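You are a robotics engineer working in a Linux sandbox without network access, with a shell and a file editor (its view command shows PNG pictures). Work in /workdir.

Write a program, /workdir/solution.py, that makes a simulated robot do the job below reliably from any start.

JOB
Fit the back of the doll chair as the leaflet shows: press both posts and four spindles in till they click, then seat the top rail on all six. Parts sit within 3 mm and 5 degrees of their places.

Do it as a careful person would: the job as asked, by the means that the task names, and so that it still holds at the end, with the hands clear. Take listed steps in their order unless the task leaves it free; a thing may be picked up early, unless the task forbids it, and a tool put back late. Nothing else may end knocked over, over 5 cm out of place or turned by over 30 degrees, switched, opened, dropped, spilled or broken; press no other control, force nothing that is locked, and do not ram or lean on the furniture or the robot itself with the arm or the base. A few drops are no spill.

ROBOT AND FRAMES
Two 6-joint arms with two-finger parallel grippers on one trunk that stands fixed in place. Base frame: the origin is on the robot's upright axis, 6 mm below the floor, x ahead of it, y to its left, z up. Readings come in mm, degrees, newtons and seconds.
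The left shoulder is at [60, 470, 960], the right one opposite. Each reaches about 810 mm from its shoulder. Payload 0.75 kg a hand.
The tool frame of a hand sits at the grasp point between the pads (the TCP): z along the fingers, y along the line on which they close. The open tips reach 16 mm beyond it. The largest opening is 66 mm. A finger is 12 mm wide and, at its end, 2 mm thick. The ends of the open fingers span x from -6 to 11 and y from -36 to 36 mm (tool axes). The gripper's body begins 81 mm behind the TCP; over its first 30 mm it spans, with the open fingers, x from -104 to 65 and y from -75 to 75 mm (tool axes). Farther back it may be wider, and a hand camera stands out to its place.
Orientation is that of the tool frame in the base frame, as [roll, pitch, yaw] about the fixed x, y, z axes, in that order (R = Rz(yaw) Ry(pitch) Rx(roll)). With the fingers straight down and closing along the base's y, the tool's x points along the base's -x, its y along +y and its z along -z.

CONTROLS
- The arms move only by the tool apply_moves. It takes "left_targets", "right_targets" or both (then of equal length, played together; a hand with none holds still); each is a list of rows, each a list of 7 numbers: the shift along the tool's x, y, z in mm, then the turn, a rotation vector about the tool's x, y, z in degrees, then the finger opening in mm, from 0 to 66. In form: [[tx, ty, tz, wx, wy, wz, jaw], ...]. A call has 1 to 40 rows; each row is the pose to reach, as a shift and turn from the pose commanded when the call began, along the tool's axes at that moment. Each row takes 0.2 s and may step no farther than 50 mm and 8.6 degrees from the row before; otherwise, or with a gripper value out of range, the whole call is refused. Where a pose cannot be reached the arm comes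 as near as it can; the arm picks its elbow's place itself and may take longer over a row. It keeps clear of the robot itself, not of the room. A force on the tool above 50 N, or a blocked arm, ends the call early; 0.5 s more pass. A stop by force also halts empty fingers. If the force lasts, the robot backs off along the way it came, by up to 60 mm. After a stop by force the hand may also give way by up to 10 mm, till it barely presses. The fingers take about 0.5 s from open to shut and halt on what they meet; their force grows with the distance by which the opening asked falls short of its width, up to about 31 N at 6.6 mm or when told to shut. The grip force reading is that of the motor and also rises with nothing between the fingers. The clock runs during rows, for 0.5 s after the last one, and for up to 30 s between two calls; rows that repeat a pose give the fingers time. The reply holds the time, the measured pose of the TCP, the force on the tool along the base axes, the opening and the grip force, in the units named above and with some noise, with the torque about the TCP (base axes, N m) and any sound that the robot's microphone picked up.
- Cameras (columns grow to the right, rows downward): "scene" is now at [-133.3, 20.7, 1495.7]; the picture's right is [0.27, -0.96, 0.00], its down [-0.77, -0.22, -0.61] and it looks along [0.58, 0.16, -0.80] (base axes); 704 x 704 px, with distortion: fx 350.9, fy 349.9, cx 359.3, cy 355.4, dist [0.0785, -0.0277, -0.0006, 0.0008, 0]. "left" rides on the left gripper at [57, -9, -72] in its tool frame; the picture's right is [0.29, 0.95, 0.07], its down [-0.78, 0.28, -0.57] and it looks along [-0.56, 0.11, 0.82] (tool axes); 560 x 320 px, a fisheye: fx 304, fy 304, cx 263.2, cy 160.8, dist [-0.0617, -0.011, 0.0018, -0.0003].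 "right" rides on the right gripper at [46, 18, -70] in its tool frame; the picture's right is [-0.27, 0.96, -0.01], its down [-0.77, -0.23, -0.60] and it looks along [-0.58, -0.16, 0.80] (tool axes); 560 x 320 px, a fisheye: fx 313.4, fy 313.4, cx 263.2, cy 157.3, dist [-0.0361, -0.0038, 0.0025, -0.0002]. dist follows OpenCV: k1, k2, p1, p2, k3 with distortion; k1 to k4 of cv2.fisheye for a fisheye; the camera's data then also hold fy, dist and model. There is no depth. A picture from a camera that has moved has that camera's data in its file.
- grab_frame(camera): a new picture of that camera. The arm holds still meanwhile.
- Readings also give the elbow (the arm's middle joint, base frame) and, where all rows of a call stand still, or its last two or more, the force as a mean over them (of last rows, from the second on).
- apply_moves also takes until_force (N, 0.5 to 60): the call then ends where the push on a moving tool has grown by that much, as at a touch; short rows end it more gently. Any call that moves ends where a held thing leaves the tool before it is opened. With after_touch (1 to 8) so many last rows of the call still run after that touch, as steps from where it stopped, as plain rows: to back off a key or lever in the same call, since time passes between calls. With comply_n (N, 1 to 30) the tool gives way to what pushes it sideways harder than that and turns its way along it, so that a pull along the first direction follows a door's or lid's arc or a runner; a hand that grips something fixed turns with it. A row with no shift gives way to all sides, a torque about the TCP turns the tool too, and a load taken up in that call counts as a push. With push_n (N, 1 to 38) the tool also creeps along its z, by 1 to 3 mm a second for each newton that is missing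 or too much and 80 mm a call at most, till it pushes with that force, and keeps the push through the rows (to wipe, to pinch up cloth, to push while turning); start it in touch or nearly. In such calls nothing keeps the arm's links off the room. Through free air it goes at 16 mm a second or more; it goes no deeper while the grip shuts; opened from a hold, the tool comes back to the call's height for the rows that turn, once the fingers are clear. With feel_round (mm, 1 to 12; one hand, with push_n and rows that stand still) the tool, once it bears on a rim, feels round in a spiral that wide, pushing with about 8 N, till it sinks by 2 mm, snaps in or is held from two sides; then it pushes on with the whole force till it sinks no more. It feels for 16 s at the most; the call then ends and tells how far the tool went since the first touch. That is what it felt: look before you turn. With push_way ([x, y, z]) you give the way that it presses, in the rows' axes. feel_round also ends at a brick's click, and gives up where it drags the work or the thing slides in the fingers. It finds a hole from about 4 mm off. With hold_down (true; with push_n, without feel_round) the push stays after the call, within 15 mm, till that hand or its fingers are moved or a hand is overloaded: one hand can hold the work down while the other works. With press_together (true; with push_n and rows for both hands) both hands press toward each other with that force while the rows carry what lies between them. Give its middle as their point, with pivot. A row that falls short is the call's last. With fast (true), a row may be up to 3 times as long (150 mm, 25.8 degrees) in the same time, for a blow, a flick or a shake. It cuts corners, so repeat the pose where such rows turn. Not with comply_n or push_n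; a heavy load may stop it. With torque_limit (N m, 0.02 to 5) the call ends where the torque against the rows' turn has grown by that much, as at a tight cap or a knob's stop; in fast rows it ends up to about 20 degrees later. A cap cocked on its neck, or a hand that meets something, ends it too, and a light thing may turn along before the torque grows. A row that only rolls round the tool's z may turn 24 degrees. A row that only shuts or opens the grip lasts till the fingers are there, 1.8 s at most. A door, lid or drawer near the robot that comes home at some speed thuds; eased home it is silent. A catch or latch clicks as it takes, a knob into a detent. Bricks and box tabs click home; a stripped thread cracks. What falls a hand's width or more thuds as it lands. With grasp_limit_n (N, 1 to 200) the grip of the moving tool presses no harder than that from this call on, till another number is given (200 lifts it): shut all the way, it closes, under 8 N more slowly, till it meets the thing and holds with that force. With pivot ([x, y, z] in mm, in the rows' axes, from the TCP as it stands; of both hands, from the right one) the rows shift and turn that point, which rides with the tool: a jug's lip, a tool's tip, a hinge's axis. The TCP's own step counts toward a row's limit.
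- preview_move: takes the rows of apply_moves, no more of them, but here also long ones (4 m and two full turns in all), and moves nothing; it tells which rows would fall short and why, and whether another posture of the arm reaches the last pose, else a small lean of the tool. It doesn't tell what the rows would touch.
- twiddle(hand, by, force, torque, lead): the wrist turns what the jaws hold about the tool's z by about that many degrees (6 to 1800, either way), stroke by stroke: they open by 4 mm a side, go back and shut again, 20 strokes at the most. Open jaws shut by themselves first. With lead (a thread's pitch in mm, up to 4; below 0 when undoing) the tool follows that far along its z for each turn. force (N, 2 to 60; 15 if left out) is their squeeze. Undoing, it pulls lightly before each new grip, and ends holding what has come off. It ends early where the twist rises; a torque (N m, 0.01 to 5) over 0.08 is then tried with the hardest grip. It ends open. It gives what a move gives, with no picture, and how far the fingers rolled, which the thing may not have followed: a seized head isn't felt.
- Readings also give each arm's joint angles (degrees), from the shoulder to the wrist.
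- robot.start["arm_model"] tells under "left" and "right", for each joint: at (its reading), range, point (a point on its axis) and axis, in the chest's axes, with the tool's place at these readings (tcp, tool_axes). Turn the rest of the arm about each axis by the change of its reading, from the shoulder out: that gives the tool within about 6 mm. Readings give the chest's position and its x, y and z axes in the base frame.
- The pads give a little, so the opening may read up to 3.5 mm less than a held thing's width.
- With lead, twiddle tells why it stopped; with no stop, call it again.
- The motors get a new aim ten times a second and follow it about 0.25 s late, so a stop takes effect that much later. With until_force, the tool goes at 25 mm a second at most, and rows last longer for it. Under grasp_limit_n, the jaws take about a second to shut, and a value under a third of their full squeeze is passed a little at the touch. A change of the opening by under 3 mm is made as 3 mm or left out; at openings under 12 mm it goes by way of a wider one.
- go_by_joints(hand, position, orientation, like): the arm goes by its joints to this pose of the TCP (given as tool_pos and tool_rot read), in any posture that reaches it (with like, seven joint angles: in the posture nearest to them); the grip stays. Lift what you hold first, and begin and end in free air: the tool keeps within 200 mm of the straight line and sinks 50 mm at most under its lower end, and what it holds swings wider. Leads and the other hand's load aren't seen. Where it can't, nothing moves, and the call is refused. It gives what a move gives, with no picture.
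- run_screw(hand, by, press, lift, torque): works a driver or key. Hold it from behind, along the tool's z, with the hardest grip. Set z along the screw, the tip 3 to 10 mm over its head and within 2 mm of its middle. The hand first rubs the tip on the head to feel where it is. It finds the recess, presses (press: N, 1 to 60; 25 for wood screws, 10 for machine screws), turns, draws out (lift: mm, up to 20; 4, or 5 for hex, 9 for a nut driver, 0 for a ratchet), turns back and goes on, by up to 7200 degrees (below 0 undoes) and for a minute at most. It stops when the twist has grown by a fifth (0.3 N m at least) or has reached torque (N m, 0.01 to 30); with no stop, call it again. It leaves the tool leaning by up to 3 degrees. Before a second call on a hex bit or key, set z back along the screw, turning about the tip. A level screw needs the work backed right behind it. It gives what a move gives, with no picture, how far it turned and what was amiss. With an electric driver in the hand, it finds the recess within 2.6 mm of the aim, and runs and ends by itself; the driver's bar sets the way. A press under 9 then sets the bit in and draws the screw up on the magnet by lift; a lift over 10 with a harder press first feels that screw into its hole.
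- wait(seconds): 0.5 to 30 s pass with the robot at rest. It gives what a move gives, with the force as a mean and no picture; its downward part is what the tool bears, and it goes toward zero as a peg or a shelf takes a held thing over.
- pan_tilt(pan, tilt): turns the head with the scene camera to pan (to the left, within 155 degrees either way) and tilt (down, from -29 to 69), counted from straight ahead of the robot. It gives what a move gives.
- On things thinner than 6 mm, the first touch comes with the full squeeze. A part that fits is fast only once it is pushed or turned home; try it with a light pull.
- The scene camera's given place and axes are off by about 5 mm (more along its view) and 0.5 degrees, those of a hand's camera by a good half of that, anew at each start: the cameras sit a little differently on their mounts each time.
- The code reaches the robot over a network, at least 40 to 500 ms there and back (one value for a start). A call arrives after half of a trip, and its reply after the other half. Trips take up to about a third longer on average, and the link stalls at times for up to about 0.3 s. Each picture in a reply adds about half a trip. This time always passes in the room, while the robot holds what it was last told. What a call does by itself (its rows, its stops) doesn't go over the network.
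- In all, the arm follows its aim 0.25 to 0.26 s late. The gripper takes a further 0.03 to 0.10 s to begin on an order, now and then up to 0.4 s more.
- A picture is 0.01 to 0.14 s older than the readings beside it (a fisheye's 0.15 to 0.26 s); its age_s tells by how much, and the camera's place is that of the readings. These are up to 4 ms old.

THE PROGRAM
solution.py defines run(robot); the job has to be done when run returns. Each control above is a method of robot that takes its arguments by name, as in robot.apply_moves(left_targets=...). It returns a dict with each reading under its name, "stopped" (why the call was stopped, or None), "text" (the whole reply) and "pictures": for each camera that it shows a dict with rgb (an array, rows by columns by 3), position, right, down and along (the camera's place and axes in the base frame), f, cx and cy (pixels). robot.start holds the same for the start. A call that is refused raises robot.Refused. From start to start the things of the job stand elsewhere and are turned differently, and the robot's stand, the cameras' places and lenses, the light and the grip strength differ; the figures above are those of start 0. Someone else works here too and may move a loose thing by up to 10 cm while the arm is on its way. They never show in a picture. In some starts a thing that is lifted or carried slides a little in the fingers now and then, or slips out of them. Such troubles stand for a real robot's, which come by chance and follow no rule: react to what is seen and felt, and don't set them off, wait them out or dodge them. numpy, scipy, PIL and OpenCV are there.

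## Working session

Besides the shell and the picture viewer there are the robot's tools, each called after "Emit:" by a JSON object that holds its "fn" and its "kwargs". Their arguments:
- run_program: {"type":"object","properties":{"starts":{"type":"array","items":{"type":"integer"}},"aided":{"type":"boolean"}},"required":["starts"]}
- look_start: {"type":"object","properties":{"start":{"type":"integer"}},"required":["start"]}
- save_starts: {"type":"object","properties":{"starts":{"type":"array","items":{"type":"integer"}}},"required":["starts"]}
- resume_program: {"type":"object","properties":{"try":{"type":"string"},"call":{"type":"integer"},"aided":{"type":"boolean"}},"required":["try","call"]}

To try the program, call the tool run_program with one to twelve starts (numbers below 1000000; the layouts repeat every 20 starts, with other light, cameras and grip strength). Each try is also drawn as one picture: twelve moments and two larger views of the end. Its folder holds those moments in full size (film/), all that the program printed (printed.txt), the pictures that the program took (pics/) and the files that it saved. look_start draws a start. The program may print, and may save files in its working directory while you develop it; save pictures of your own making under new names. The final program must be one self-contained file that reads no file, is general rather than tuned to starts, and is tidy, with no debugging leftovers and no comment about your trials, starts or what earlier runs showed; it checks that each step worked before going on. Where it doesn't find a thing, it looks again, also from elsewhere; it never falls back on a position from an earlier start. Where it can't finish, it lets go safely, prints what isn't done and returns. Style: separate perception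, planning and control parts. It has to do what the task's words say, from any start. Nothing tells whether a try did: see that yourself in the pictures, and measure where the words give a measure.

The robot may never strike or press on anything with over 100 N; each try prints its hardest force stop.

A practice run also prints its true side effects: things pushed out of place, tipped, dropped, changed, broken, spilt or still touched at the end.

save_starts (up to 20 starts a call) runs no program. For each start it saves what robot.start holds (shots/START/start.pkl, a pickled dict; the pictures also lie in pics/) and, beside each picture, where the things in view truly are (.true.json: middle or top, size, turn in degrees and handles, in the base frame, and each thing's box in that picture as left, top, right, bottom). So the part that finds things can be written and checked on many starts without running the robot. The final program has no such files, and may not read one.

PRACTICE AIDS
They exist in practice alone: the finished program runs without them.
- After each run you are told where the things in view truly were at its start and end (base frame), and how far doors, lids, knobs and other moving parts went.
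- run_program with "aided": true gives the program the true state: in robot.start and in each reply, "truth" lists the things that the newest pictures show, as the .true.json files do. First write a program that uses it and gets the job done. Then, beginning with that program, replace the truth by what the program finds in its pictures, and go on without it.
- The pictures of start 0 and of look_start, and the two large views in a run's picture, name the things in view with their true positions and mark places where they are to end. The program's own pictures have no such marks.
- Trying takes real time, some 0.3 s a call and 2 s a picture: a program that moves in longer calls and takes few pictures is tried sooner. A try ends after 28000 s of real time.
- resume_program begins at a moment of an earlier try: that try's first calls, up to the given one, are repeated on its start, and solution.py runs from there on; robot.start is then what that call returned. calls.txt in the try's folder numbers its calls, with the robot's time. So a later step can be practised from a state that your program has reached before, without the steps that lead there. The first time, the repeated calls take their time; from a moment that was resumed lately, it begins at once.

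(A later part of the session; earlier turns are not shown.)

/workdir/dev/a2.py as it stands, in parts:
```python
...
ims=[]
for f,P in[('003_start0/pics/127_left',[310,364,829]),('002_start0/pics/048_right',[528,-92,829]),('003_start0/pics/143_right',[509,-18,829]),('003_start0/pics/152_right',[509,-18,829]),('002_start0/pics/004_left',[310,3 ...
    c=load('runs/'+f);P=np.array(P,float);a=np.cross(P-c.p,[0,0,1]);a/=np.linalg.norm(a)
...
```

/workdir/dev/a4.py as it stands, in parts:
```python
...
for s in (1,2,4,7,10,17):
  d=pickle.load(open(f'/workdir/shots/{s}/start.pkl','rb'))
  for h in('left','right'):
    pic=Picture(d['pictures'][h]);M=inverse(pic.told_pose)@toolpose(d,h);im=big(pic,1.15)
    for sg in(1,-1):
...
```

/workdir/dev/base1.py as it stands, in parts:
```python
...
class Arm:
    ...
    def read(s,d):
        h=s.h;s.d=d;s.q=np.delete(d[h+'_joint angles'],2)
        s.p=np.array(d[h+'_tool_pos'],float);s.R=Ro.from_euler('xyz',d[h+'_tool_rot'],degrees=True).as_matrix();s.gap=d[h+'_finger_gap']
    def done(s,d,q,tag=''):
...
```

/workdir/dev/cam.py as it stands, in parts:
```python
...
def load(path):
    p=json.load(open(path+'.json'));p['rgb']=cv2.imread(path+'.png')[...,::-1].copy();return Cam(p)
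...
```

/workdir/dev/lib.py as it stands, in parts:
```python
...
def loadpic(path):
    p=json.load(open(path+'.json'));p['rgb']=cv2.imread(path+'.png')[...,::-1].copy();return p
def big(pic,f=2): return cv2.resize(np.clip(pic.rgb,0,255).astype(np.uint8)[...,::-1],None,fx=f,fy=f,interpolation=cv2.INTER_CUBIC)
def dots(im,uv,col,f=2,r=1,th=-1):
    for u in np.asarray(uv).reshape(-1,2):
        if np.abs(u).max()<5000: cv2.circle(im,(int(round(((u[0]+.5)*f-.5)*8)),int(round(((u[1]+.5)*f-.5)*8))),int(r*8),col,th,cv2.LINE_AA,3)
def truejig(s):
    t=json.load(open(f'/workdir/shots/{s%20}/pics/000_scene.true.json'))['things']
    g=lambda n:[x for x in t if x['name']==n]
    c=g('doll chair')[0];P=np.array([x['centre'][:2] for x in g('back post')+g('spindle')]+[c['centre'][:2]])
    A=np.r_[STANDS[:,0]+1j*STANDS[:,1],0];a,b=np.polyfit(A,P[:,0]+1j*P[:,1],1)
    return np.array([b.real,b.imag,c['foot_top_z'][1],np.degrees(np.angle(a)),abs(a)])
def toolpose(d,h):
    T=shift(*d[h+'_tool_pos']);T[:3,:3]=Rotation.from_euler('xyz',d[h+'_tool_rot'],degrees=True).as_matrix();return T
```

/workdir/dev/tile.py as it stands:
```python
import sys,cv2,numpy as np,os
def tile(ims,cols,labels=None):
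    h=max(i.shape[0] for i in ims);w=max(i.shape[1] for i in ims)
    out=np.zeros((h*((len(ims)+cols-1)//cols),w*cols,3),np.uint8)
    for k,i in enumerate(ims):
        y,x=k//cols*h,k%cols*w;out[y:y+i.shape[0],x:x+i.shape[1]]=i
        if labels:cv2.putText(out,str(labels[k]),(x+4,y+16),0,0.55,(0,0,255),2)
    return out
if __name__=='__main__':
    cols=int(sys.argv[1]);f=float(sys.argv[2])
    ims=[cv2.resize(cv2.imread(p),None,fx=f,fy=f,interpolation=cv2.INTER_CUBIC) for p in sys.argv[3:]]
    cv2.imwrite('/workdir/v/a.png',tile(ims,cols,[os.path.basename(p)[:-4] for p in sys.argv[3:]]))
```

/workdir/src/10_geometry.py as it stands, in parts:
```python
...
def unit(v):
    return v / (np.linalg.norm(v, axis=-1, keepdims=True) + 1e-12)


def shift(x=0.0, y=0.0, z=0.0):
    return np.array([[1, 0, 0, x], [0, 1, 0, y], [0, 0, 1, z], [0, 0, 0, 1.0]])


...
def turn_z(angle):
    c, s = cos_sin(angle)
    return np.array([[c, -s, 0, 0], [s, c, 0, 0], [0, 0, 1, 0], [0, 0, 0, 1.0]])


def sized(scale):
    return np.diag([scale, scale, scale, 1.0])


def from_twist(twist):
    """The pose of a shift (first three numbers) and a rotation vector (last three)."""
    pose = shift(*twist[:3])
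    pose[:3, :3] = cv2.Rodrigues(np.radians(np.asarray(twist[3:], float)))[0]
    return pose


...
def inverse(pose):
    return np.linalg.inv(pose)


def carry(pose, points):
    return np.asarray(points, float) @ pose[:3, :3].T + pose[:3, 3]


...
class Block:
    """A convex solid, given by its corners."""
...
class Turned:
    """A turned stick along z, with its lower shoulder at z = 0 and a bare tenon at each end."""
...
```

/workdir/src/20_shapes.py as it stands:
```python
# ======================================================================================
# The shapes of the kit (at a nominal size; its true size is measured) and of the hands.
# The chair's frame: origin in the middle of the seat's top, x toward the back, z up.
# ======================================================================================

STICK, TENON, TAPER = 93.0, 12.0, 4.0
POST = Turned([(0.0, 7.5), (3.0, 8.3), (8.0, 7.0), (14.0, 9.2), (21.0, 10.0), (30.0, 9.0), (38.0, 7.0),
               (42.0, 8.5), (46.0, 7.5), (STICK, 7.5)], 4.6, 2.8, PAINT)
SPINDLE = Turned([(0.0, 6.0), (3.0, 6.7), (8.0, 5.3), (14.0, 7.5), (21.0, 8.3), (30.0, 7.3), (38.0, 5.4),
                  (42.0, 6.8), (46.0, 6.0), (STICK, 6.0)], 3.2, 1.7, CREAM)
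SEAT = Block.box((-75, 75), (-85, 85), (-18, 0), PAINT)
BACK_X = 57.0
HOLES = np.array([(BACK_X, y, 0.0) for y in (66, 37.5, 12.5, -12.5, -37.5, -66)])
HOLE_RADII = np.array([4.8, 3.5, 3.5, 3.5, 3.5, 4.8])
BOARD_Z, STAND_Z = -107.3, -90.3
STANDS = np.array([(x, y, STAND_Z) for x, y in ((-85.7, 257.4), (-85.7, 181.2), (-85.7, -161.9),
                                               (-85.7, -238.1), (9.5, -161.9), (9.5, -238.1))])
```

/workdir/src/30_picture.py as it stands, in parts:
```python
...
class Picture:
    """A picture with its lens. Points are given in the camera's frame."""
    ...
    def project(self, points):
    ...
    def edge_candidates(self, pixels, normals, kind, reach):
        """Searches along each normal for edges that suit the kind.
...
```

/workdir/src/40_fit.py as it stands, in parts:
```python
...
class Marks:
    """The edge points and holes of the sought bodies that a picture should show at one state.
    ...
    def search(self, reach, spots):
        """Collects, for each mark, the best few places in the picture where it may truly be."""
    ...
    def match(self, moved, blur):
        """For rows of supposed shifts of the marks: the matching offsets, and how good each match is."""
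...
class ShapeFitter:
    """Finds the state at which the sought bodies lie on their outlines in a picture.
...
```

View /workdir/v/a.png

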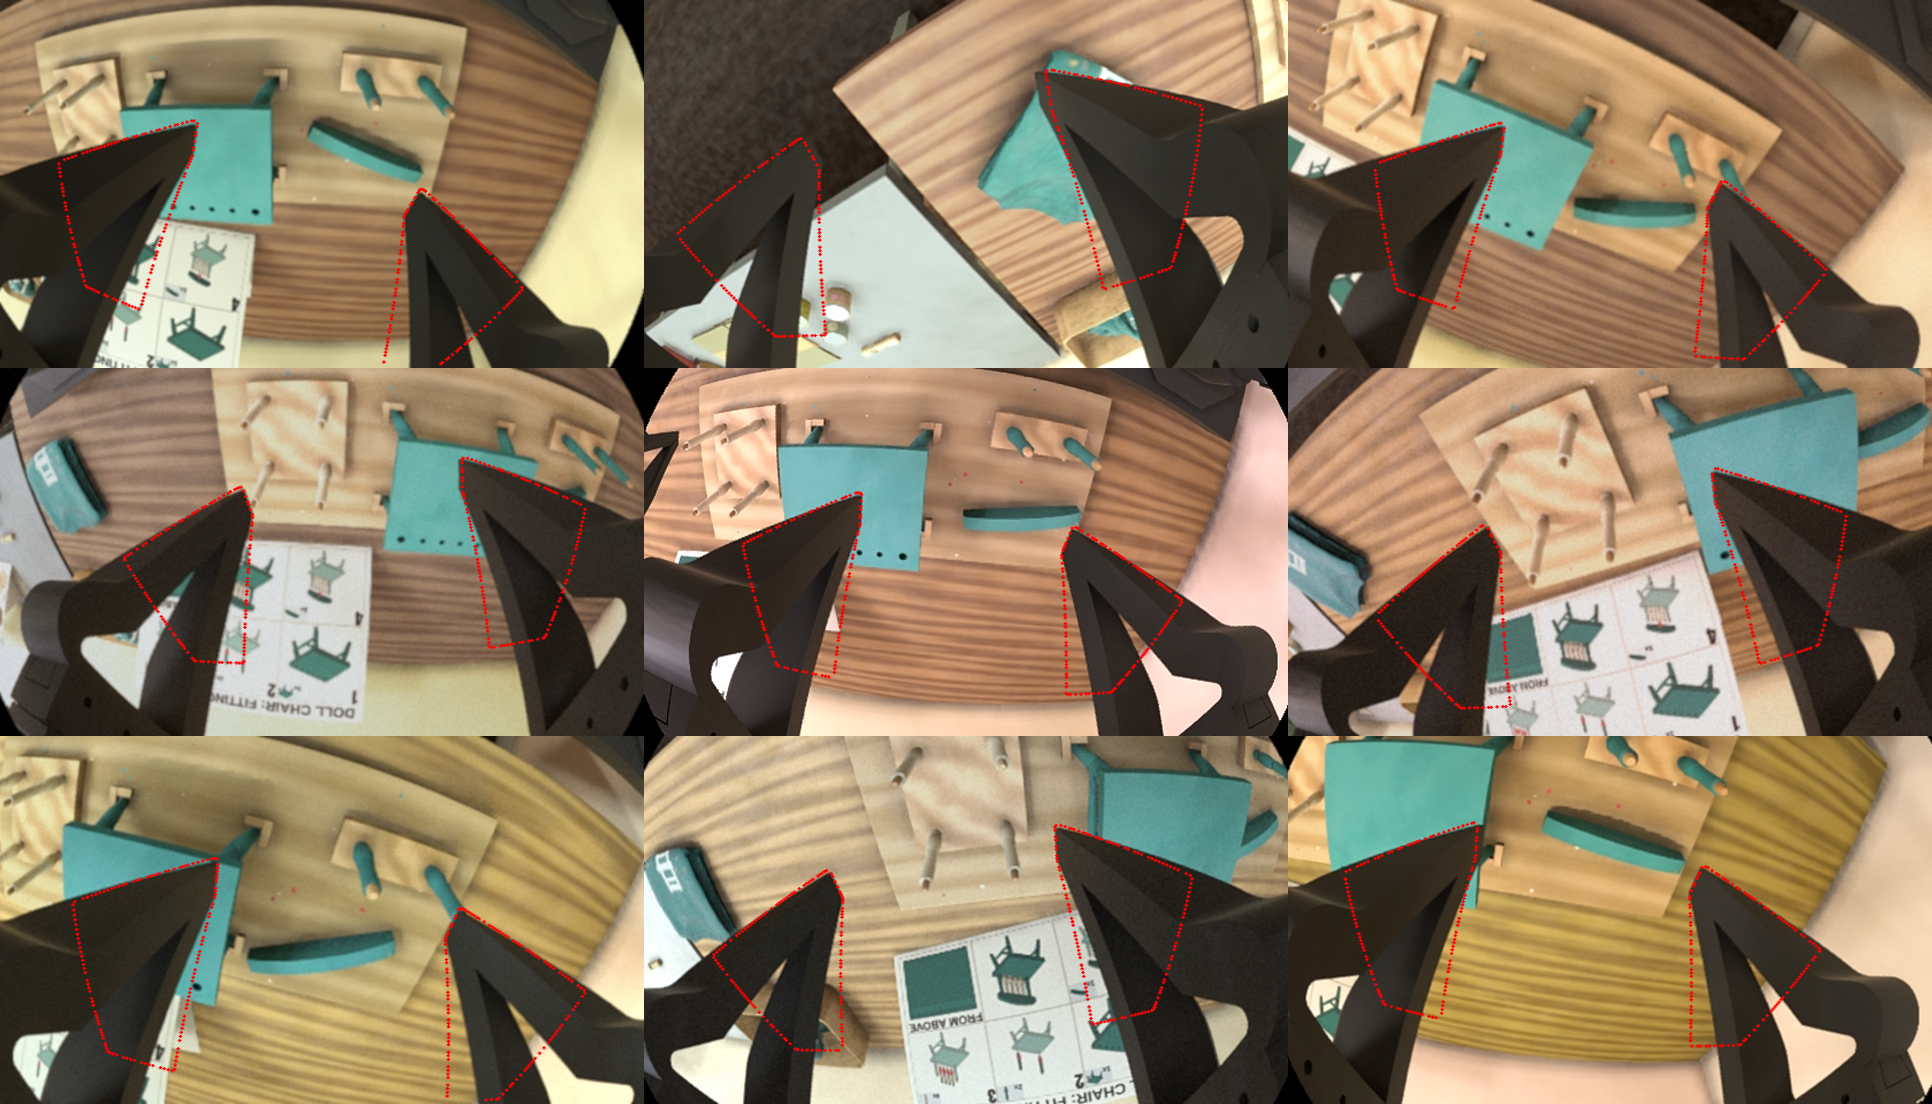

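```bash
cd /workdir && cat > dev/fing.py <<'EOF'
from lib import *
from scipy.optimize import least_squares
from scipy.sparse import lil_matrix
# outer ridge (x,y at z=14, at z=-20), inner ridge likewise, tip edge (y, z, dz)
g=np.array([7,2.5,12,16, -5,0.3,-20,3, 0,16.5,0])
g0=g.copy()
def pts(g,gap):
    t=np.linspace(0,1,16)[:,None];u=np.linspace(0,1,6)[:,None]
    segs=[(np.array([g[0],g[1],14]),np.array([g[2],g[3],-16]),t),(np.array([g[4],g[5],14]),np.array([g[6],g[7],-20]),t),(np.array([-2.5,g[8],g[9]-g[10]]),np.array([5,g[8],g[9]+g[10]]),u)]
    P=np.vstack([a+(b-a)*t for a,b,t in segs]);T=np.vstack([unit(b-a)+0*t for a,b,t in segs])
    O=np.vstack([np.tile([1,1,0],(16,1)),np.tile([-1,-1,0],(16,1)),np.tile([0,-1,1],(6,1))])
    P=P+[0,gap/2,0];m=[1,-1,1]
    return np.vstack([P,P*m]),np.vstack([T,T*m]),np.vstack([O,O*m])
data=[]
for s in range(20):
  d=pickle.load(open(f'/workdir/shots/{s}/start.pkl','rb'))
  for h in('left','right'):
    pic=Picture(d['pictures'][h]);data.append([pic,inverse(toolpose(d,h))@pic.told_pose,d[h+'_finger_gap'],len(data)])
for f in('162','170'):data.append([Picture(loadpic(f'/workdir/runs/003_start0/pics/{f}_left')),data[0][1],12.0,0])
data.append([Picture(loadpic(f'/workdir/runs/003_start0/pics/138_right')),data[1][1],66.0,1])
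X=np.zeros((40,6));sig=np.array([1.5,1.5,4,.25,.25,.25])
for reach in(30,20,12,6,4,3):
    obs=[]
    for pic,mount,gap,i in data:
        P,T,O=pts(g,gap);M=inverse(mount@from_twist(X[i]));px,a,o=[pic.project(carry(M,P+.1*s)) for s in(0,T,O)]
        n=unit((a-px)[:,::-1]*[1,-1]);n*=np.sign((n*(o-px)).sum(1,keepdims=True))
        sc,ex=pic.edge_candidates(px,n,np.full(len(P),BLACK),reach);k=sc.argmax(1);r=np.arange(len(P))
        obs.append((px+n*ex[r,k][:,None],n*(sc[r,k]>.75)[:,None]))
    def res(v):
        g=v[:11];X=v[11:].reshape(40,6)
        return np.concatenate([((pic.project(carry(inverse(mount@from_twist(X[i])),pts(g,gap)[0]))-u)*n).sum(1) for (pic,mount,gap,i),(u,n) in zip(data,obs)]+[(X/sig).ravel()*.5,(g-g0)/20])
    S=lil_matrix((76*len(data)+251,251));S[:76*len(data),:11]=1
    for j,dd in enumerate(data):S[76*j:76*j+76,11+6*dd[3]:17+6*dd[3]]=1
    for j in range(240):S[76*len(data)+j,11+j]=1
    for j in range(11):S[76*len(data)+240+j,j]=1
    r=least_squares(res,np.r_[g,X.ravel()],jac_sparsity=S,loss='soft_l1',f_scale=max(1,reach/8),max_nfev=25,x_scale='jac')
    g=r.x[:11];X=r.x[11:].reshape(40,6);e=r.fun[:76*len(data)];print(reach,g,np.median(np.abs(e[e!=0])),np.mean(e!=0))
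print(X.mean(0),X.std(0));print(X[::2].mean(0),X[1::2].mean(0));print(X[:4]);print(np.abs(e.reshape(-1,76)).mean(1))
print(e.reshape(-1,76)[:40].mean(0))
EOF
cd dev; time python3 fing.py
```

```text
30 [  6.76   4.92  12.95  17.44  -7.48   1.24 -18.34   4.06   0.28  20.15   0.49] 0.18997925375810198 0.9810281517747858
20 [  8.13   3.34  14.22  16.1   -4.01   0.84 -15.57   3.88   0.36  17.01  -0.09] 0.13255093872450996 0.9831701346389229
12 [  8.19   3.26  14.25  16.09  -3.91   0.76 -15.56   3.83   0.36  17.34   0.01] 0.0864353133836746 0.981640146878825
6 [  8.19   3.21  14.24  16.08  -3.76   0.68 -15.61   3.84   0.33  17.22   0.07] 0.07282283951104368 0.97796817625459
4 [  8.18   3.18  14.23  16.08  -3.47   0.52 -15.63   3.84   0.26  17.05   0.09] 0.06680197130574922 0.9752141982864138
3 [  8.19   3.16  14.23  16.06  -3.36   0.47 -15.62   3.84   0.24  16.96   0.11] 0.0658937145069977 0.9727662178702571
[ 0.09 -0.04 -0.1  -0.02  0.05  0.03] [1.52 1.61 3.67 0.17 0.16 0.19]
[-0.13 -0.3  -0.28  0.02  0.15 -0.01] [ 0.31  0.22  0.07 -0.06 -0.05  0.07]
[[-1.63 -1.94  6.39  0.36 -0.17  0.16]
 [ 0.84  1.92 -0.63 -0.22  0.    0.37]
 [-0.54 -1.31 -2.42 -0.06  0.08 -0.02]
 [-0.99  3.05  1.68  0.2   0.02  0.18]]
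[0.15 0.09 0.08 0.1  0.07 0.1  0.16 0.06 0.08 0.08 0.11 0.05 0.06 0.06 0.08 0.08 0.09 0.14 0.07 0.05 0.19 0.11 0.08 0.09 0.09 0.11 0.08 0.09 0.11 0.08 0.12 0.13 0.21 0.09 0.08 0.09 0.08 0.08 0.07
 0.16 0.21 0.22 0.11]
[ 0.04  0.01 -0.01  0.01 -0.02 -0.02 -0.09 -0.02 -0.01  0.01  0.02 -0.01  0.03  0.02 -0.02 -0.01 -0.01  0.01 -0.01  0.02 -0.01 -0.04 -0.04  0.03 -0.02  0.02 -0.06 -0.08  0.02 -0.04  0.02  0.02  0.11
 -0.18 -0.1  -0.    0.05  0.12 -0.    0.   -0.01 -0.02 -0.01 -0.03 -0.08 -0.01  0.01  0.02  0.01 -0.02 -0.02 -0.    0.01 -0.02  0.02 -0.   -0.03  0.03  0.03 -0.06  0.03  0.   -0.   -0.02 -0.08 -0.02
 -0.06 -0.02 -0.09 -0.09  0.2  -0.1  -0.05 -0.04  0.01  0.05]
real	0m14.867s
user	0m14.668s
sys	0m0.274s
```

```bash
cd /workdir && cat >> src/20_shapes.py <<'EOF'
class Finger(Block):
    """A finger in the tool's frame with the jaws shut; side is the sign of its y."""

    def __init__(self, side):
        self.flip = np.array([1, side, 1])
        sections = ((17, 7.6, -2.4, 0.2, 1.9), (-26, 16.2, -17.8, 4.4, 20.4), (-52, 23.0, -28.0, 7.0, 26.0),
                    (-81, 24.0, -28.0, 0.0, 26.0))
        super().__init__(self.flip * [(x, y, z) for z, *spans in sections for x in spans[:2] for y in spans[2:]],
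                         BLACK)

    def edges(self, eye):
        """The three ridges that the hand's own camera sees as the finger's outline."""
        ridges = (((8.19, 3.16, 14.0), (14.23, 16.06, -16.0), (1, 1, 0), 30),
                  ((-3.36, 0.47, 14.0), (-15.62, 3.84, -20.0), (-1, -1, 0), 30),
                  ((-1.5, 0.24, 16.88), (6.0, 0.24, 17.1), (0, -1, 1), 8))
        rows = np.vstack([np.c_[np.linspace(a, b, count), np.tile([*unit(np.subtract(b, a)), *outward], (count, 1))]
                          for a, b, outward, count in ridges]) * np.tile(self.flip, 3)
        return Edges(rows[:, :3], rows[:, 3:6], rows[:, 6:], np.full(len(rows), BLACK))


FINGERS = {1: Finger(1), -1: Finger(-1)}

EOF
cat > dev/a5.py <<'EOF'
from lib import *
def jigpose(j): return shift(*j[:3])@turn_z(j[3])@sized(j[4])
def fitpic(data,d,h,jig,mountx=None):
    pic=Picture(data);T=toolpose(d,h);mount=inverse(T)@pic.told_pose;gap=d[h+'_finger_gap'];J=jigpose(jig)
    bodies=[Body('f',FINGERS[1]),Body('f',FINGERS[-1]),Body('seat',SEAT,0.5,list(zip(HOLES,HOLE_RADII)))]+[Body(f's{k}',POST if k<2 else SPINDLE) for k in range(6)]
    def fn(x):
        C=inverse(mount@from_twist(x[6:]));W=C@inverse(T@from_twist(x[:6]))@J
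        return np.array([C@shift(y=gap/2),C@shift(y=-gap/2),W]+[W@shift(*p) for p in STANDS])
    ft=ShapeFitter(pic,bodies,fn);x=np.zeros(12);P=np.diag(np.array([7,7,7,3,3,3,1.5,1.5,4,.2,.2,.2])**2)
    r=ft.fit({'f'},x,P);t=time.time()
    r2=ft.fit({b.name for b in bodies}-{'f'},r.state,r.covariance)
    im=big(pic,1.15)
    if r2:
        m=Marks(pic,bodies,{b.name for b in bodies},fn(r2.state),ft.slopes);m.search(3,ft.spots);o,f=m.match(np.zeros((1,len(m.pixels))),1.);ok=f[0]>.3
        dots(im,m.pixels[ok],(0,255,0),1.15,1);dots(im,m.pixels[~ok],(0,0,255),1.15,1)
    return r2,im,time.time()-t
if __name__=='__main__':
  LOG=pickle.load(open('/workdir/runs/003_start0/log.pkl','rb'));ims=[];jig=truejig(0);print(jig)
  for e in LOG:
    if e[0]=='move':d=e[3];continue
    h=e[1]
    if h=='scene' or len(ims)>=15:continue
    r,im,t=fitpic(e[2]['pictures'][h],d,h,jig);ims.append(im)
    print(h[0],np.delete(d[h+'_joint angles'],2),r.state[:6],np.sqrt(np.diag(r.covariance))[:6],int(sum(r.found.values())),int(sum(r.expected.values())),round(r.surprise,1),round(t,2))
  cv2.imwrite('/workdir/v/a.png',tile(ims,3))
EOF
cd dev; python3 a5.py
```

```text
[458.74 136.09 873.    14.67   1.  ]
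l [ 34.7  16.3 107.5   1.8  11.7  -2.2] [ 2.1  -0.91  2.93  0.28  1.19  1.99] [0.18 0.18 0.35 0.18 0.22 0.16] 290 307 0.9 0.25
l [34.6 13.9 97.9  0.2 38.8 -0.5] [ 1.41  1.24  0.79 -0.68  1.29  1.65] [0.26 0.25 0.43 0.19 0.23 0.16] 314 376 0.6 0.26
l [ 45.   21.3  86.3 -25.9  53.7  56.9] [-3.71  1.14  0.13 -1.45  0.49  1.1 ] [0.5  0.33 0.37 0.23 0.34 0.17] 207 208 0.7 0.17
l [ 50.6  28.5  89.9 -52.5  53.8  95.4] [-4.41 -1.73 -0.3  -0.82 -1.33  1.23] [0.22 0.24 0.34 0.25 0.25 0.18] 206 213 0.9 0.18
l [ 43.8  27.2  66.9 -12.6  80.3  59.6] [-3.48  0.42 -2.04 -2.04 -0.08  0.44] [0.76 0.59 0.41 0.28 0.38 0.18] 195 203 0.8 0.19
l [ 23.4  15.2 104.2  42.5  34.8 -67.1] [ 0.96 -0.18  3.07  2.46  1.5   0.66] [0.18 0.27 0.46 0.21 0.2  0.17] 230 270 1.2 0.22
l [ 33.3  13.  120.4  -6.6 -12.9   5.5] [ 3.08 -2.52  3.44  0.87  1.24  1.87] [0.19 0.2  0.38 0.18 0.23 0.18] 258 276 1.2 0.21
l [ 17.4 -18.9 151.6 -65.8 -15.5  54.4] [ 4.67  0.05 -6.91 -1.33  1.06  1.61] [0.29 0.34 0.66 0.18 0.2  0.17] 302 421 2.0 0.28
l [ 73.2  -3.7 145.2 -70.6  59.4 134.2] [-5.68 -5.89  1.23 -0.06 -2.78  1.07] [0.24 0.26 0.38 0.21 0.21 0.17] 265 334 2.4 0.24
r [ 55.1  36.6  74.3 -11.6  20.6  14.3] [ -0.38 -10.27  -2.1   -1.31  -0.07   3.59] [0.39 0.39 0.39 0.24 0.25 0.17] 173 192 3.9 0.18
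r [ 53.   43.3  72.   75.7   2.2 -76.4] [ -3.91 -11.74  -3.66   0.17   0.4    4.68] [0.53 0.48 0.47 0.38 0.36 0.32] 131 134 5.9 0.15
r [ 63.   28.7  83.  -40.2  36.3  59.2] [ 1.13 -8.38  0.84 -0.59  0.85  3.85] [0.38 0.25 0.38 0.18 0.22 0.15] 269 314 3.2 0.24
r [ 45.3  30.1  81.1  33.7  32.  -47.6] [  1.46  -1.94 -12.3    0.51  -1.34   3.9 ] [0.25 0.35 0.53 0.19 0.2  0.15] 288 385 5.1 0.27
r [52.4 20.8 83.2 -1.3 48.   3.1] [ 6.3  -2.29  1.01 -1.   -2.05  2.57] [0.3  0.3  0.42 0.19 0.2  0.14] 352 575 2.3 0.35
r [ 46.4   6.4 138.7   3.2 -24.5  -2.1] [  0.86 -10.82  -1.06   1.7   -0.56   3.67] [0.4  0.21 0.47 0.18 0.21 0.15] 383 431 4.3 0.31
```

View /workdir/v/a.png

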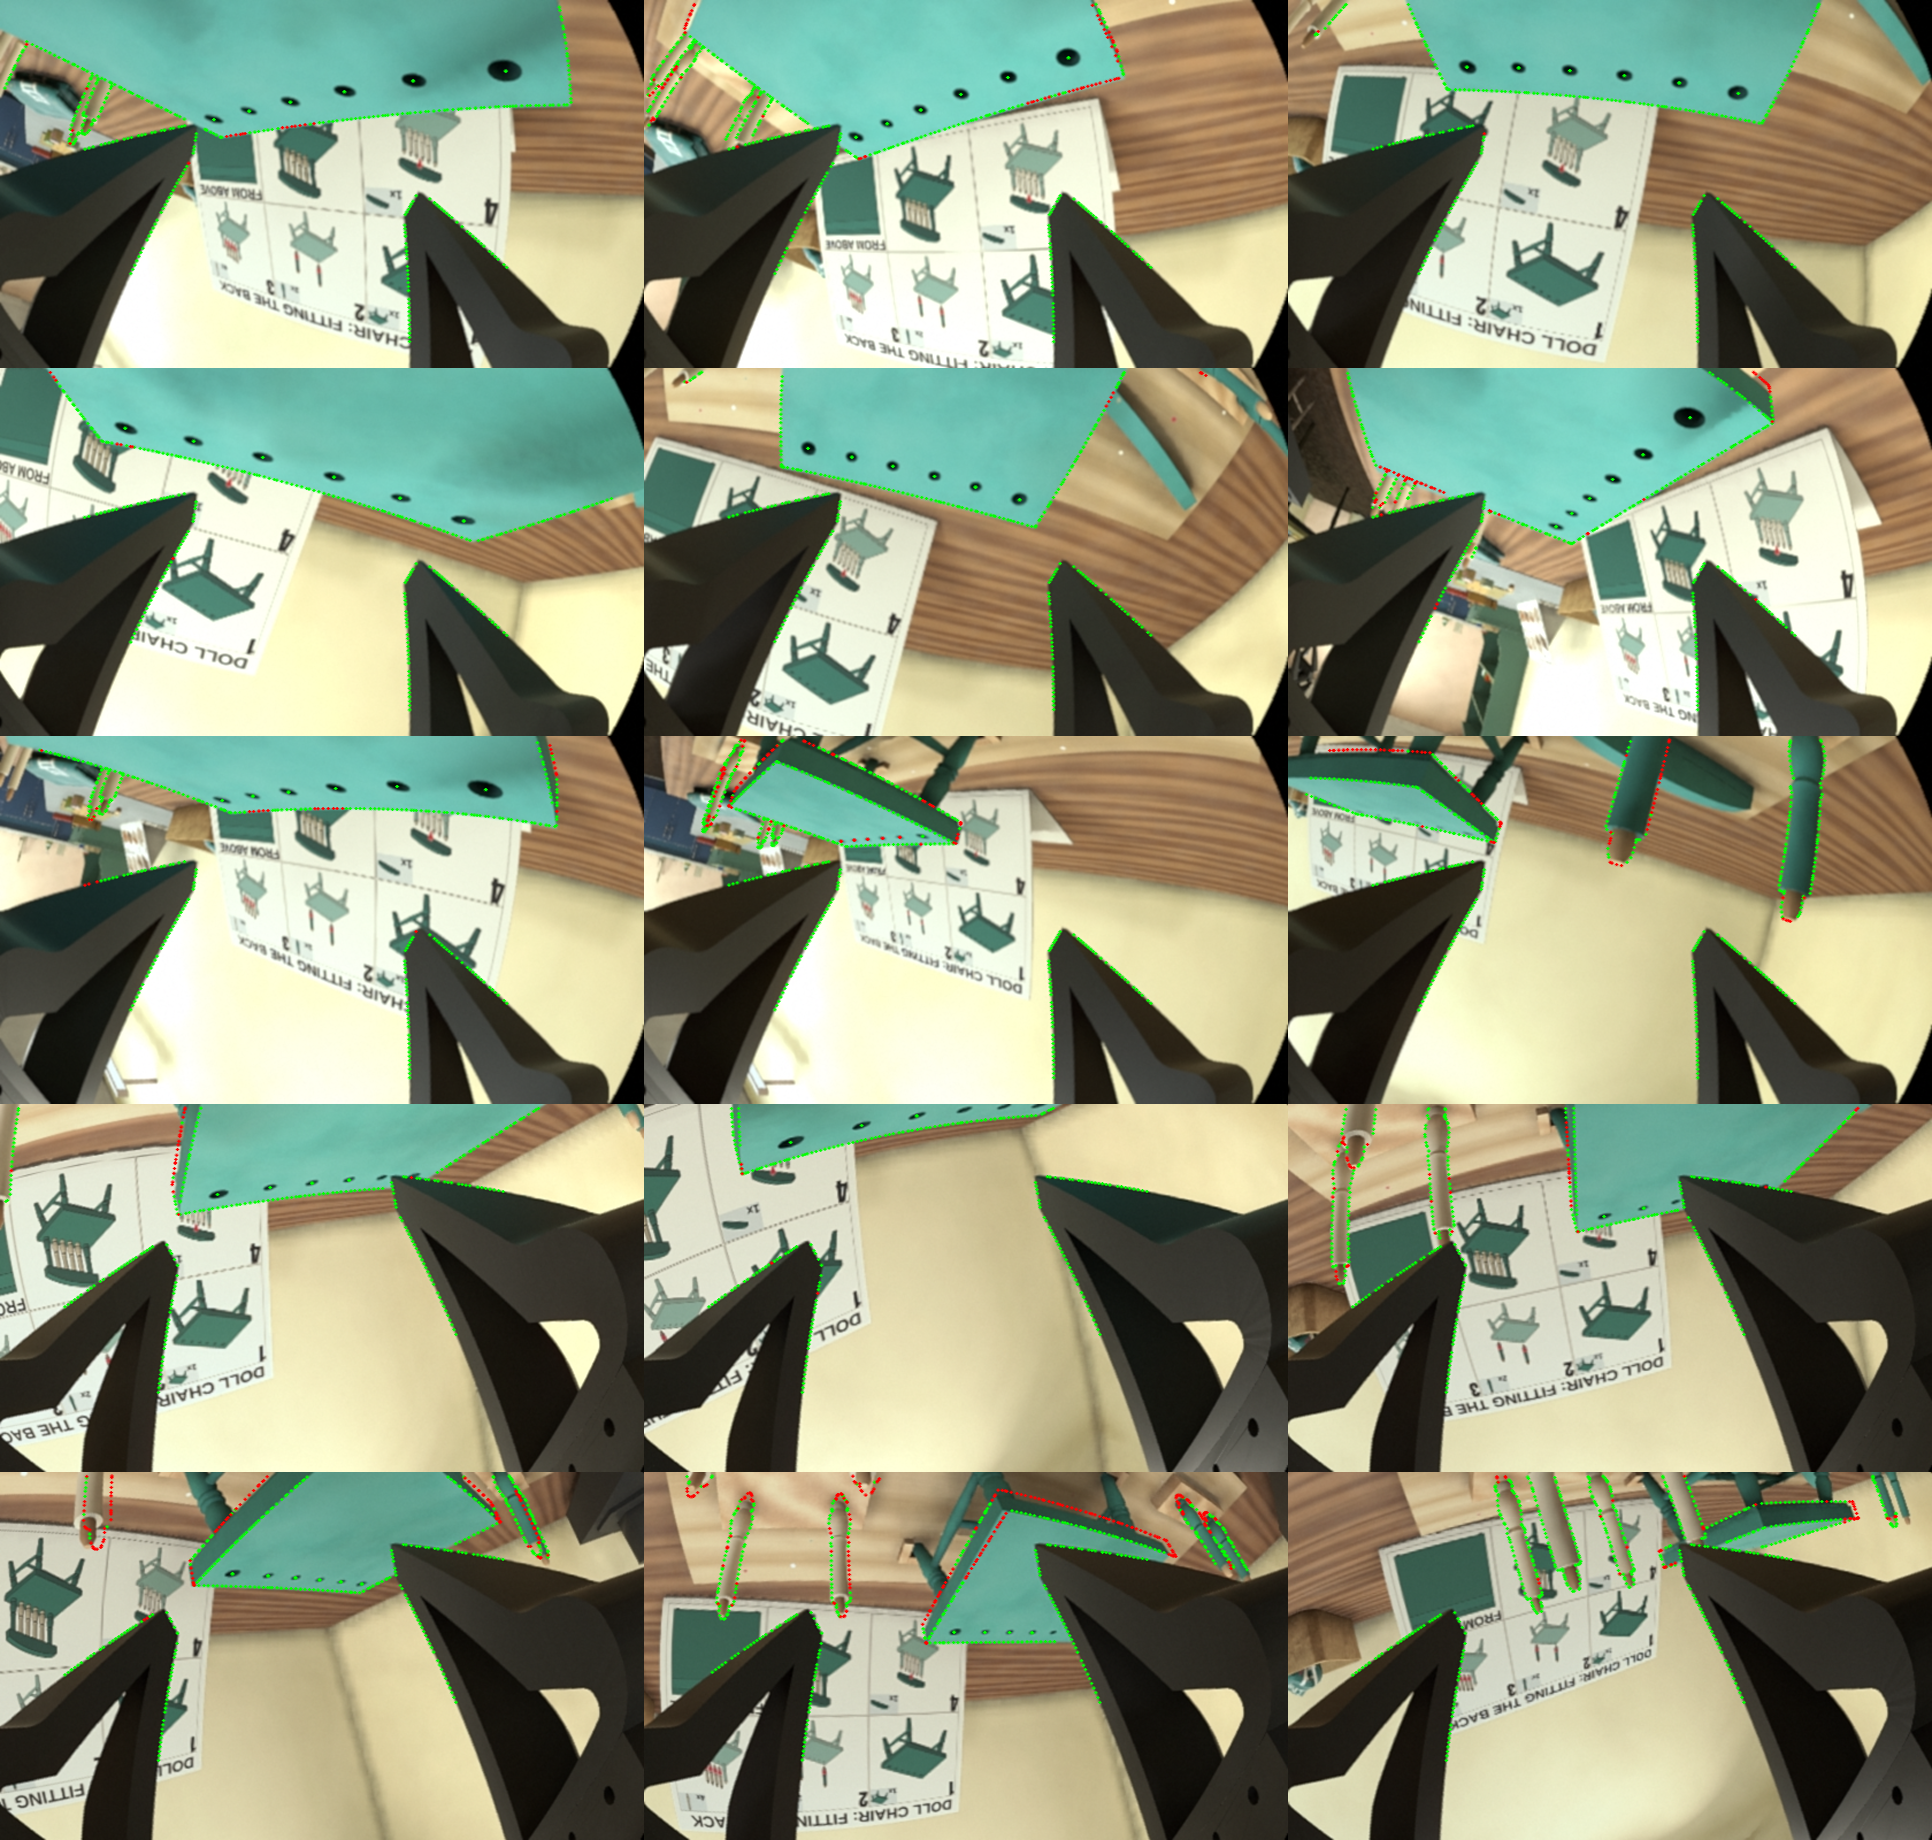

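```bash
cd /workdir && cat > dev/ba.py <<'EOF'
from lib import *
from a5 import jigpose
class Nothing:
    def edges(s,eye): return Edges(np.zeros((0,3)),np.zeros((0,3)),np.zeros((0,3)),np.zeros(0,int))
    def hides(s,e,p,m): return np.zeros(len(p),bool)
names='sx sz backx y0 y1 y2 px py0 py1 sx0 sx1 sy0 sy1 standz len rp rs'.split()
g=np.array([1,16/18,57,66,37.5,12.5,-85.7,257.4,181.2,-85.7,9.5,-161.9,-238.1,-90.3,1,1,1.])
sg=np.array([.02,.2,2,2,2,2,2,2,2,2,2,2,2,2,.02,.05,.05]);g0=g.copy()
items=[]
for run in('003_start0','002_start0'):
  for e in pickle.load(open(f'/workdir/runs/{run}/log.pkl','rb')):
    if e[0]=='move':d=e[-1];continue
    if e[1]!='scene':items.append([e[2]['pictures'][e[1]],d,e[1],truejig(0),None])
for s in range(20):
  d=pickle.load(open(f'/workdir/shots/{s}/start.pkl','rb'))
  for h in('left','right'):items.append([d['pictures'][h],d,h,truejig(s),None,s])
bodies=[Body('f',FINGERS[1]),Body('f',FINGERS[-1]),Body('seat',SEAT,-0.1)]+[Body(f's{k}',POST if k<2 else SPINDLE) for k in range(6)]+[Body('h',Nothing(),0,[(np.zeros(3),r)]) for r in HOLE_RADII]
allb={b.name for b in bodies};sx=np.array([7,7,7,3,3,3,1.5,1.5,4,.2,.2,.2])
for it in range(5):
  H=np.diag(1/sg**2);b=(g0-g)/sg**2;rs=[];ar=[]
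  for item in items:
    data,d,h,jig,x=item[:5]
    if x is False:continue
    pic=Picture(data);T=toolpose(d,h);mount=inverse(T)@pic.told_pose;gap=d[h+'_finger_gap'];J=jigpose(jig)
    def fn(x,g):
        C=inverse(mount@from_twist(x[6:]));W=C@inverse(T@from_twist(x[:6]))@J
        st=[(g[6],g[7]),(g[6],g[8]),(g[9],g[11]),(g[9],g[12]),(g[10],g[11]),(g[10],g[12])]
        return np.array([C@shift(y=gap/2),C@shift(y=-gap/2),W@np.diag([g[0],1,g[1],1])]+[W@shift(*p,g[13])@np.diag([g[15+(k>1)],g[15+(k>1)],g[14],1]) for k,p in enumerate(st)]+[W@shift(g[2],y) for y in(g[3],g[4],g[5],-g[5],-g[4],-g[3])])
    ft=ShapeFitter(pic,bodies,lambda x:fn(x,g))
    if x is None or it==2:
        r=ft.fit({'f'},np.zeros(12),np.diag(sx**2));r=ft.fit(allb-{'f'},r.state,r.covariance)
        if r is None or r.found['seat']<60 or sum(r.found.values())<.55*sum(r.expected.values()): item[4]=False;continue
        x=r.state
    v=np.r_[x,g];f=lambda v:fn(v[:12],v[12:]);M=f(v);sl=np.array([(f(v+1e-4*e)-M)/1e-4 for e in np.eye(len(v))])
    m=Marks(pic,bodies,allb,M,sl);m.search(6,ft.spots);(o,),(w,)=m.match(np.zeros((1,len(m.pixels))),[2.5,2,1.5,1,1][it])
    A=(w/m.noise**2*m.slopes.T);Hh=A@m.slopes;bb=A@o;Hh[:12,:12]+=np.diag(1/sx**2);bb[:12]-=x/sx**2
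    K=Hh[12:,:12]@inverse(Hh[:12,:12]);H+=Hh[12:,12:]-K@Hh[:12,12:];b+=bb[12:]-K@bb[:12]
    item[4]=x;ar.append((item,inverse(Hh[:12,:12])@bb[:12],K.T));rs.append(np.c_[o,w,m.owner])
  dg=np.linalg.solve(H,b);g=g+dg
  for item,a,K in ar:item[4]=item[4]+a-K@dg
  rs=np.vstack(rs);print(len(ar),' '.join(f'{n}={v:.3f}' for n,v in zip(names,g)))
  print([ (round(np.median(np.abs(rs[(rs[:,2]==k)&(rs[:,1]>.3),0])),2),round(np.mean(rs[rs[:,2]==k,1]>.3),2)) for k in (2,3,5,9,10)])
for item in items:
    if item[4] is not False and len(item)>5:print(item[5],item[2][0],item[4][:6])
pickle.dump([(i[1],i[2],i[3],i[4],i[5] if len(i)>5 else 0) for i in items if i[4] is not False],open('ba.pkl','wb'))
EOF
cd dev; time python3 ba.py | sed 's/np.float64//g'
```

```text
50 sx=0.986 sz=0.878 backx=54.771 y0=65.757 y1=37.736 y2=12.575 px=-88.326 py0=260.515 py1=183.345 sx0=-88.109 sx1=7.720 sy0=-163.238 sy1=-239.933 standz=-90.150 len=0.999 rp=0.959 rs=0.938
[((0.48), (0.9)), ((0.68), (0.78)), ((0.77), (0.89)), ((0.4), (0.96)), ((0.29), (0.92))]
50 sx=0.982 sz=0.875 backx=54.435 y0=65.763 y1=37.746 y2=12.577 px=-88.789 py0=261.243 py1=183.774 sx0=-88.560 sx1=7.550 sy0=-163.604 sy1=-240.482 standz=-90.277 len=0.998 rp=0.962 rs=0.934
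[((0.25), (0.91)), ((0.23), (0.82)), ((0.62), (0.93)), ((0.11), (0.93)), ((0.07), (0.92))]
50 sx=0.982 sz=0.863 backx=54.364 y0=65.756 y1=37.743 y2=12.577 px=-88.888 py0=261.285 py1=183.788 sx0=-88.668 sx1=7.579 sy0=-163.810 sy1=-240.765 standz=-90.375 len=0.997 rp=0.963 rs=0.941
[((0.18), (0.91)), ((0.18), (0.83)), ((0.46), (0.91)), ((0.07), (0.93)), ((0.06), (0.92))]
50 sx=0.982 sz=0.837 backx=54.404 y0=65.748 y1=37.737 y2=12.575 px=-88.809 py0=261.344 py1=183.804 sx0=-88.584 sx1=7.687 sy0=-163.902 sy1=-240.898 standz=-90.565 len=0.997 rp=0.962 rs=0.944
[((0.18), (0.88)), ((0.17), (0.82)), ((0.39), (0.82)), ((0.08), (0.93)), ((0.06), (0.92))]
50 sx=0.983 sz=0.807 backx=54.451 y0=65.740 y1=37.732 y2=12.574 px=-88.711 py0=261.352 py1=183.819 sx0=-88.516 sx1=7.781 sy0=-163.926 sy1=-240.957 standz=-90.678 len=0.997 rp=0.962 rs=0.947
[((0.15), (0.89)), ((0.16), (0.82)), ((0.4), (0.82)), ((0.07), (0.93)), ((0.05), (0.92))]
0 l [ 2.11  2.83 -4.64 -2.13 -0.46 -0.04]
1 l [ 1.87  5.08 -6.06 -0.24  1.79 -0.27]
1 r [ 4.88  7.31 -5.43 -0.84 -4.22 -2.63]
2 l [ 7.8   0.1  -7.87  2.55  2.25 -1.92]
2 r [ 2.96  5.18 -5.47  0.33 -3.18  0.28]
3 l [ 8.    0.82 -5.62  2.69  0.94 -2.48]
3 r [-0.26 -0.81 -4.81  1.45 -1.53 -0.41]
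4 r [ 7.25 -0.07 -3.34 -1.38  1.42 -2.3 ]
5 l [ 8.33 -1.28 -7.97  3.39  2.15 -2.21]
5 r [-1.58 -5.81 -4.45  2.7  -0.06 -1.9 ]
6 l [ 2.54  1.03 -4.92 -2.09 -3.85  3.53]
9 l [ 0.61  1.76 -2.99 -2.51 -2.33 -0.66]
10 l [ 5.85  1.24 -4.06  2.14  0.65  0.3 ]
10 r [ 2.68 -2.84 -5.55 -0.35  0.47  1.35]
11 l [ 2.26 -1.66 -4.21 -0.8  -2.61  1.04]
11 r [ 3.17 -5.68 -5.28 -0.42  1.9  -2.96]
12 l [ 3.29 -0.54 -5.05 -2.12 -3.93  3.45]
13 l [ 6.67  0.34 -5.7   1.06 -1.85  1.9 ]
14 r [ 6.71 -0.16 -7.6  -3.06  3.5   2.27]
15 l [-2.97  0.16 -2.99 -3.25 -5.09  1.22]
15 r [-2.54 -6.94 -8.89  1.89  0.75  3.64]
16 l [ 6.15 -2.63 -4.63  1.49 -1.03 -1.4 ]
17 r [ 4.18 -3.63 -2.21 -0.09  0.36 -1.34]
18 l [ 8.79 -6.32 -7.88  3.8   0.36 -1.74]
18 r [ 2.33 -0.95 -4.84 -0.66  0.57  0.35]
19 l [-1.23  9.21 -4.73 -2.76 -0.46  4.8 ]
19 r [-0.17 -9.37 -7.76 -0.04  2.16  2.29]
real	0m40.911s
user	0m55.575s
sys	0m0.605s
```

```bash
cd /workdir && python3 - <<'EOF'
import re
s=open('src/20_shapes.py').read()
a=s.index('STICK, TENON');b=s.index('class Finger')
s=s[:a]+'''STICK, TENON, TAPER = 91.4, 13.0, 4.5
POST = Turned([(0.0, 7.2), (3.0, 8.0), (8.0, 6.7), (14.0, 8.9), (21.0, 9.8), (30.0, 8.7), (38.0, 6.7),
               (41.0, 8.3), (45.0, 7.25), (STICK, 7.25)], 4.5, 2.6, PAINT)
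SPINDLE = Turned([(0.0, 5.6), (3.0, 6.4), (8.0, 5.1), (14.0, 7.3), (21.0, 8.2), (30.0, 7.1), (38.0, 5.2),
                  (41.0, 6.6), (45.0, 5.6), (STICK, 5.6)], 3.3, 1.6, CREAM)
SEAT = Block.box((-72.7, 72.7), (-83.85, 83.85), (-15.6, 0), PAINT)
BACK_X = 53.7
HOLES = np.array([(BACK_X, y, 0.0) for y in (64.85, 37.2, 12.4, -12.4, -37.2, -64.85)])
HOLE_RADII = np.array([4.8, 3.5, 3.5, 3.5, 3.5, 4.8])
BOARD_Z, STAND_Z = -107.3, -89.4
STANDS = np.array([(x, y, STAND_Z) for x, y in ((-87.3, 257.5), (-87.3, 181.4), (-87.3, -161.8),
                                               (-87.3, -237.8), (7.7, -161.8), (7.7, -237.8))])


'''+s[b:]
open('src/20_shapes.py','w').write(s)
s=open('dev/lib.py').read().replace("STANDS[:,1],0]","STANDS[:,1],-1.6]");open('dev/lib.py','w').write(s)
EOF
cat >> dev/lib.py <<'EOF'
def warp(pic,M,O,A,B,w,h):
    u,v=np.meshgrid(np.arange(w),np.arange(h));uv=pic.project(carry(M,np.array(O)+u[...,None]*np.array(A)+v[...,None]*np.array(B))).astype(np.float32)
    return np.clip(cv2.remap(pic.rgb,uv[...,0],uv[...,1],cv2.INTER_CUBIC),0,255).astype(np.uint8)[...,::-1].copy()
def stickview(pic,M,shape,r=8,grid=True):
    eye=inverse(M)[:3,3];a=unit(np.cross(eye,UP))
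    im=warp(pic,M,-16*a+[0,0,110],a/r,-UP/r,32*r,130*r)
    e=shape.edges(eye);n=np.cross(a,UP);w=e.points-eye;X=eye-w*((eye@n)/(w@n))[:,None]
    dots(im,np.c_[(X@a+16)*r,(110-X[:,2])*r],(0,0,255),1,1)
    if grid:
        for z in range(-10,110,10):cv2.putText(im,f'-{z}',(0,(110-z)*r+4),0,.4,(255,0,0),1)
    return im
EOF
cat > dev/a6.py <<'EOF'
from lib import *
from a5 import *
items=[]
for run in('003_start0','002_start0'):
  for e in pickle.load(open(f'/workdir/runs/{run}/log.pkl','rb')):
    if e[0]=='move':d=e[-1];continue
    if e[1]!='scene':items.append([e[2]['pictures'][e[1]],d,e[1],truejig(0)])
def getM(data,d,h,jig):
    r,_,_=fitpic(data,d,h,jig);pic=Picture(data);T=toolpose(d,h);mount=inverse(T)@pic.told_pose
    return pic,inverse(T@from_twist(r.state[:6])@mount@from_twist(r.state[6:]))@jigpose(jig)
ims=[]
for i,ks in((8,(0,1)),(11,(4,)),(14,(3,5)),(-1,(3,5))):
    pic,M=getM(*items[i])
    for k in ks:ims.append(stickview(pic,M@shift(*STANDS[k]),POST if k<2 else SPINDLE))
cv2.imwrite('/workdir/v/a.png',tile(ims,7))
ims=[]
for s,h,y0 in((2,'left',340),(2,'right',0)):
  d=pickle.load(open(f'/workdir/shots/{s}/start.pkl','rb'));pic,M=getM(d['pictures'][h],d,h,truejig(s))
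  for z in(STAND_Z,BOARD_Z):
    im=warp(pic,M,[140,y0,z],[0,-.5,0],[-.5,0,0],680,640)
    for k in range(0,680,40):
        cv2.line(im,(k,0),(k,799),(0,0,255));cv2.line(im,(0,k),(799,k),(0,0,255));cv2.putText(im,str(y0-k//2),(k,10),0,.35,(255,255,255));cv2.putText(im,str(140-k//2),(0,k),0,.35,(255,255,255))
    ims.append(im)
cv2.imwrite('/workdir/v/b.png',tile(ims,2))
EOF
cd dev; python3 a6.py
```

```text
(no output)
```

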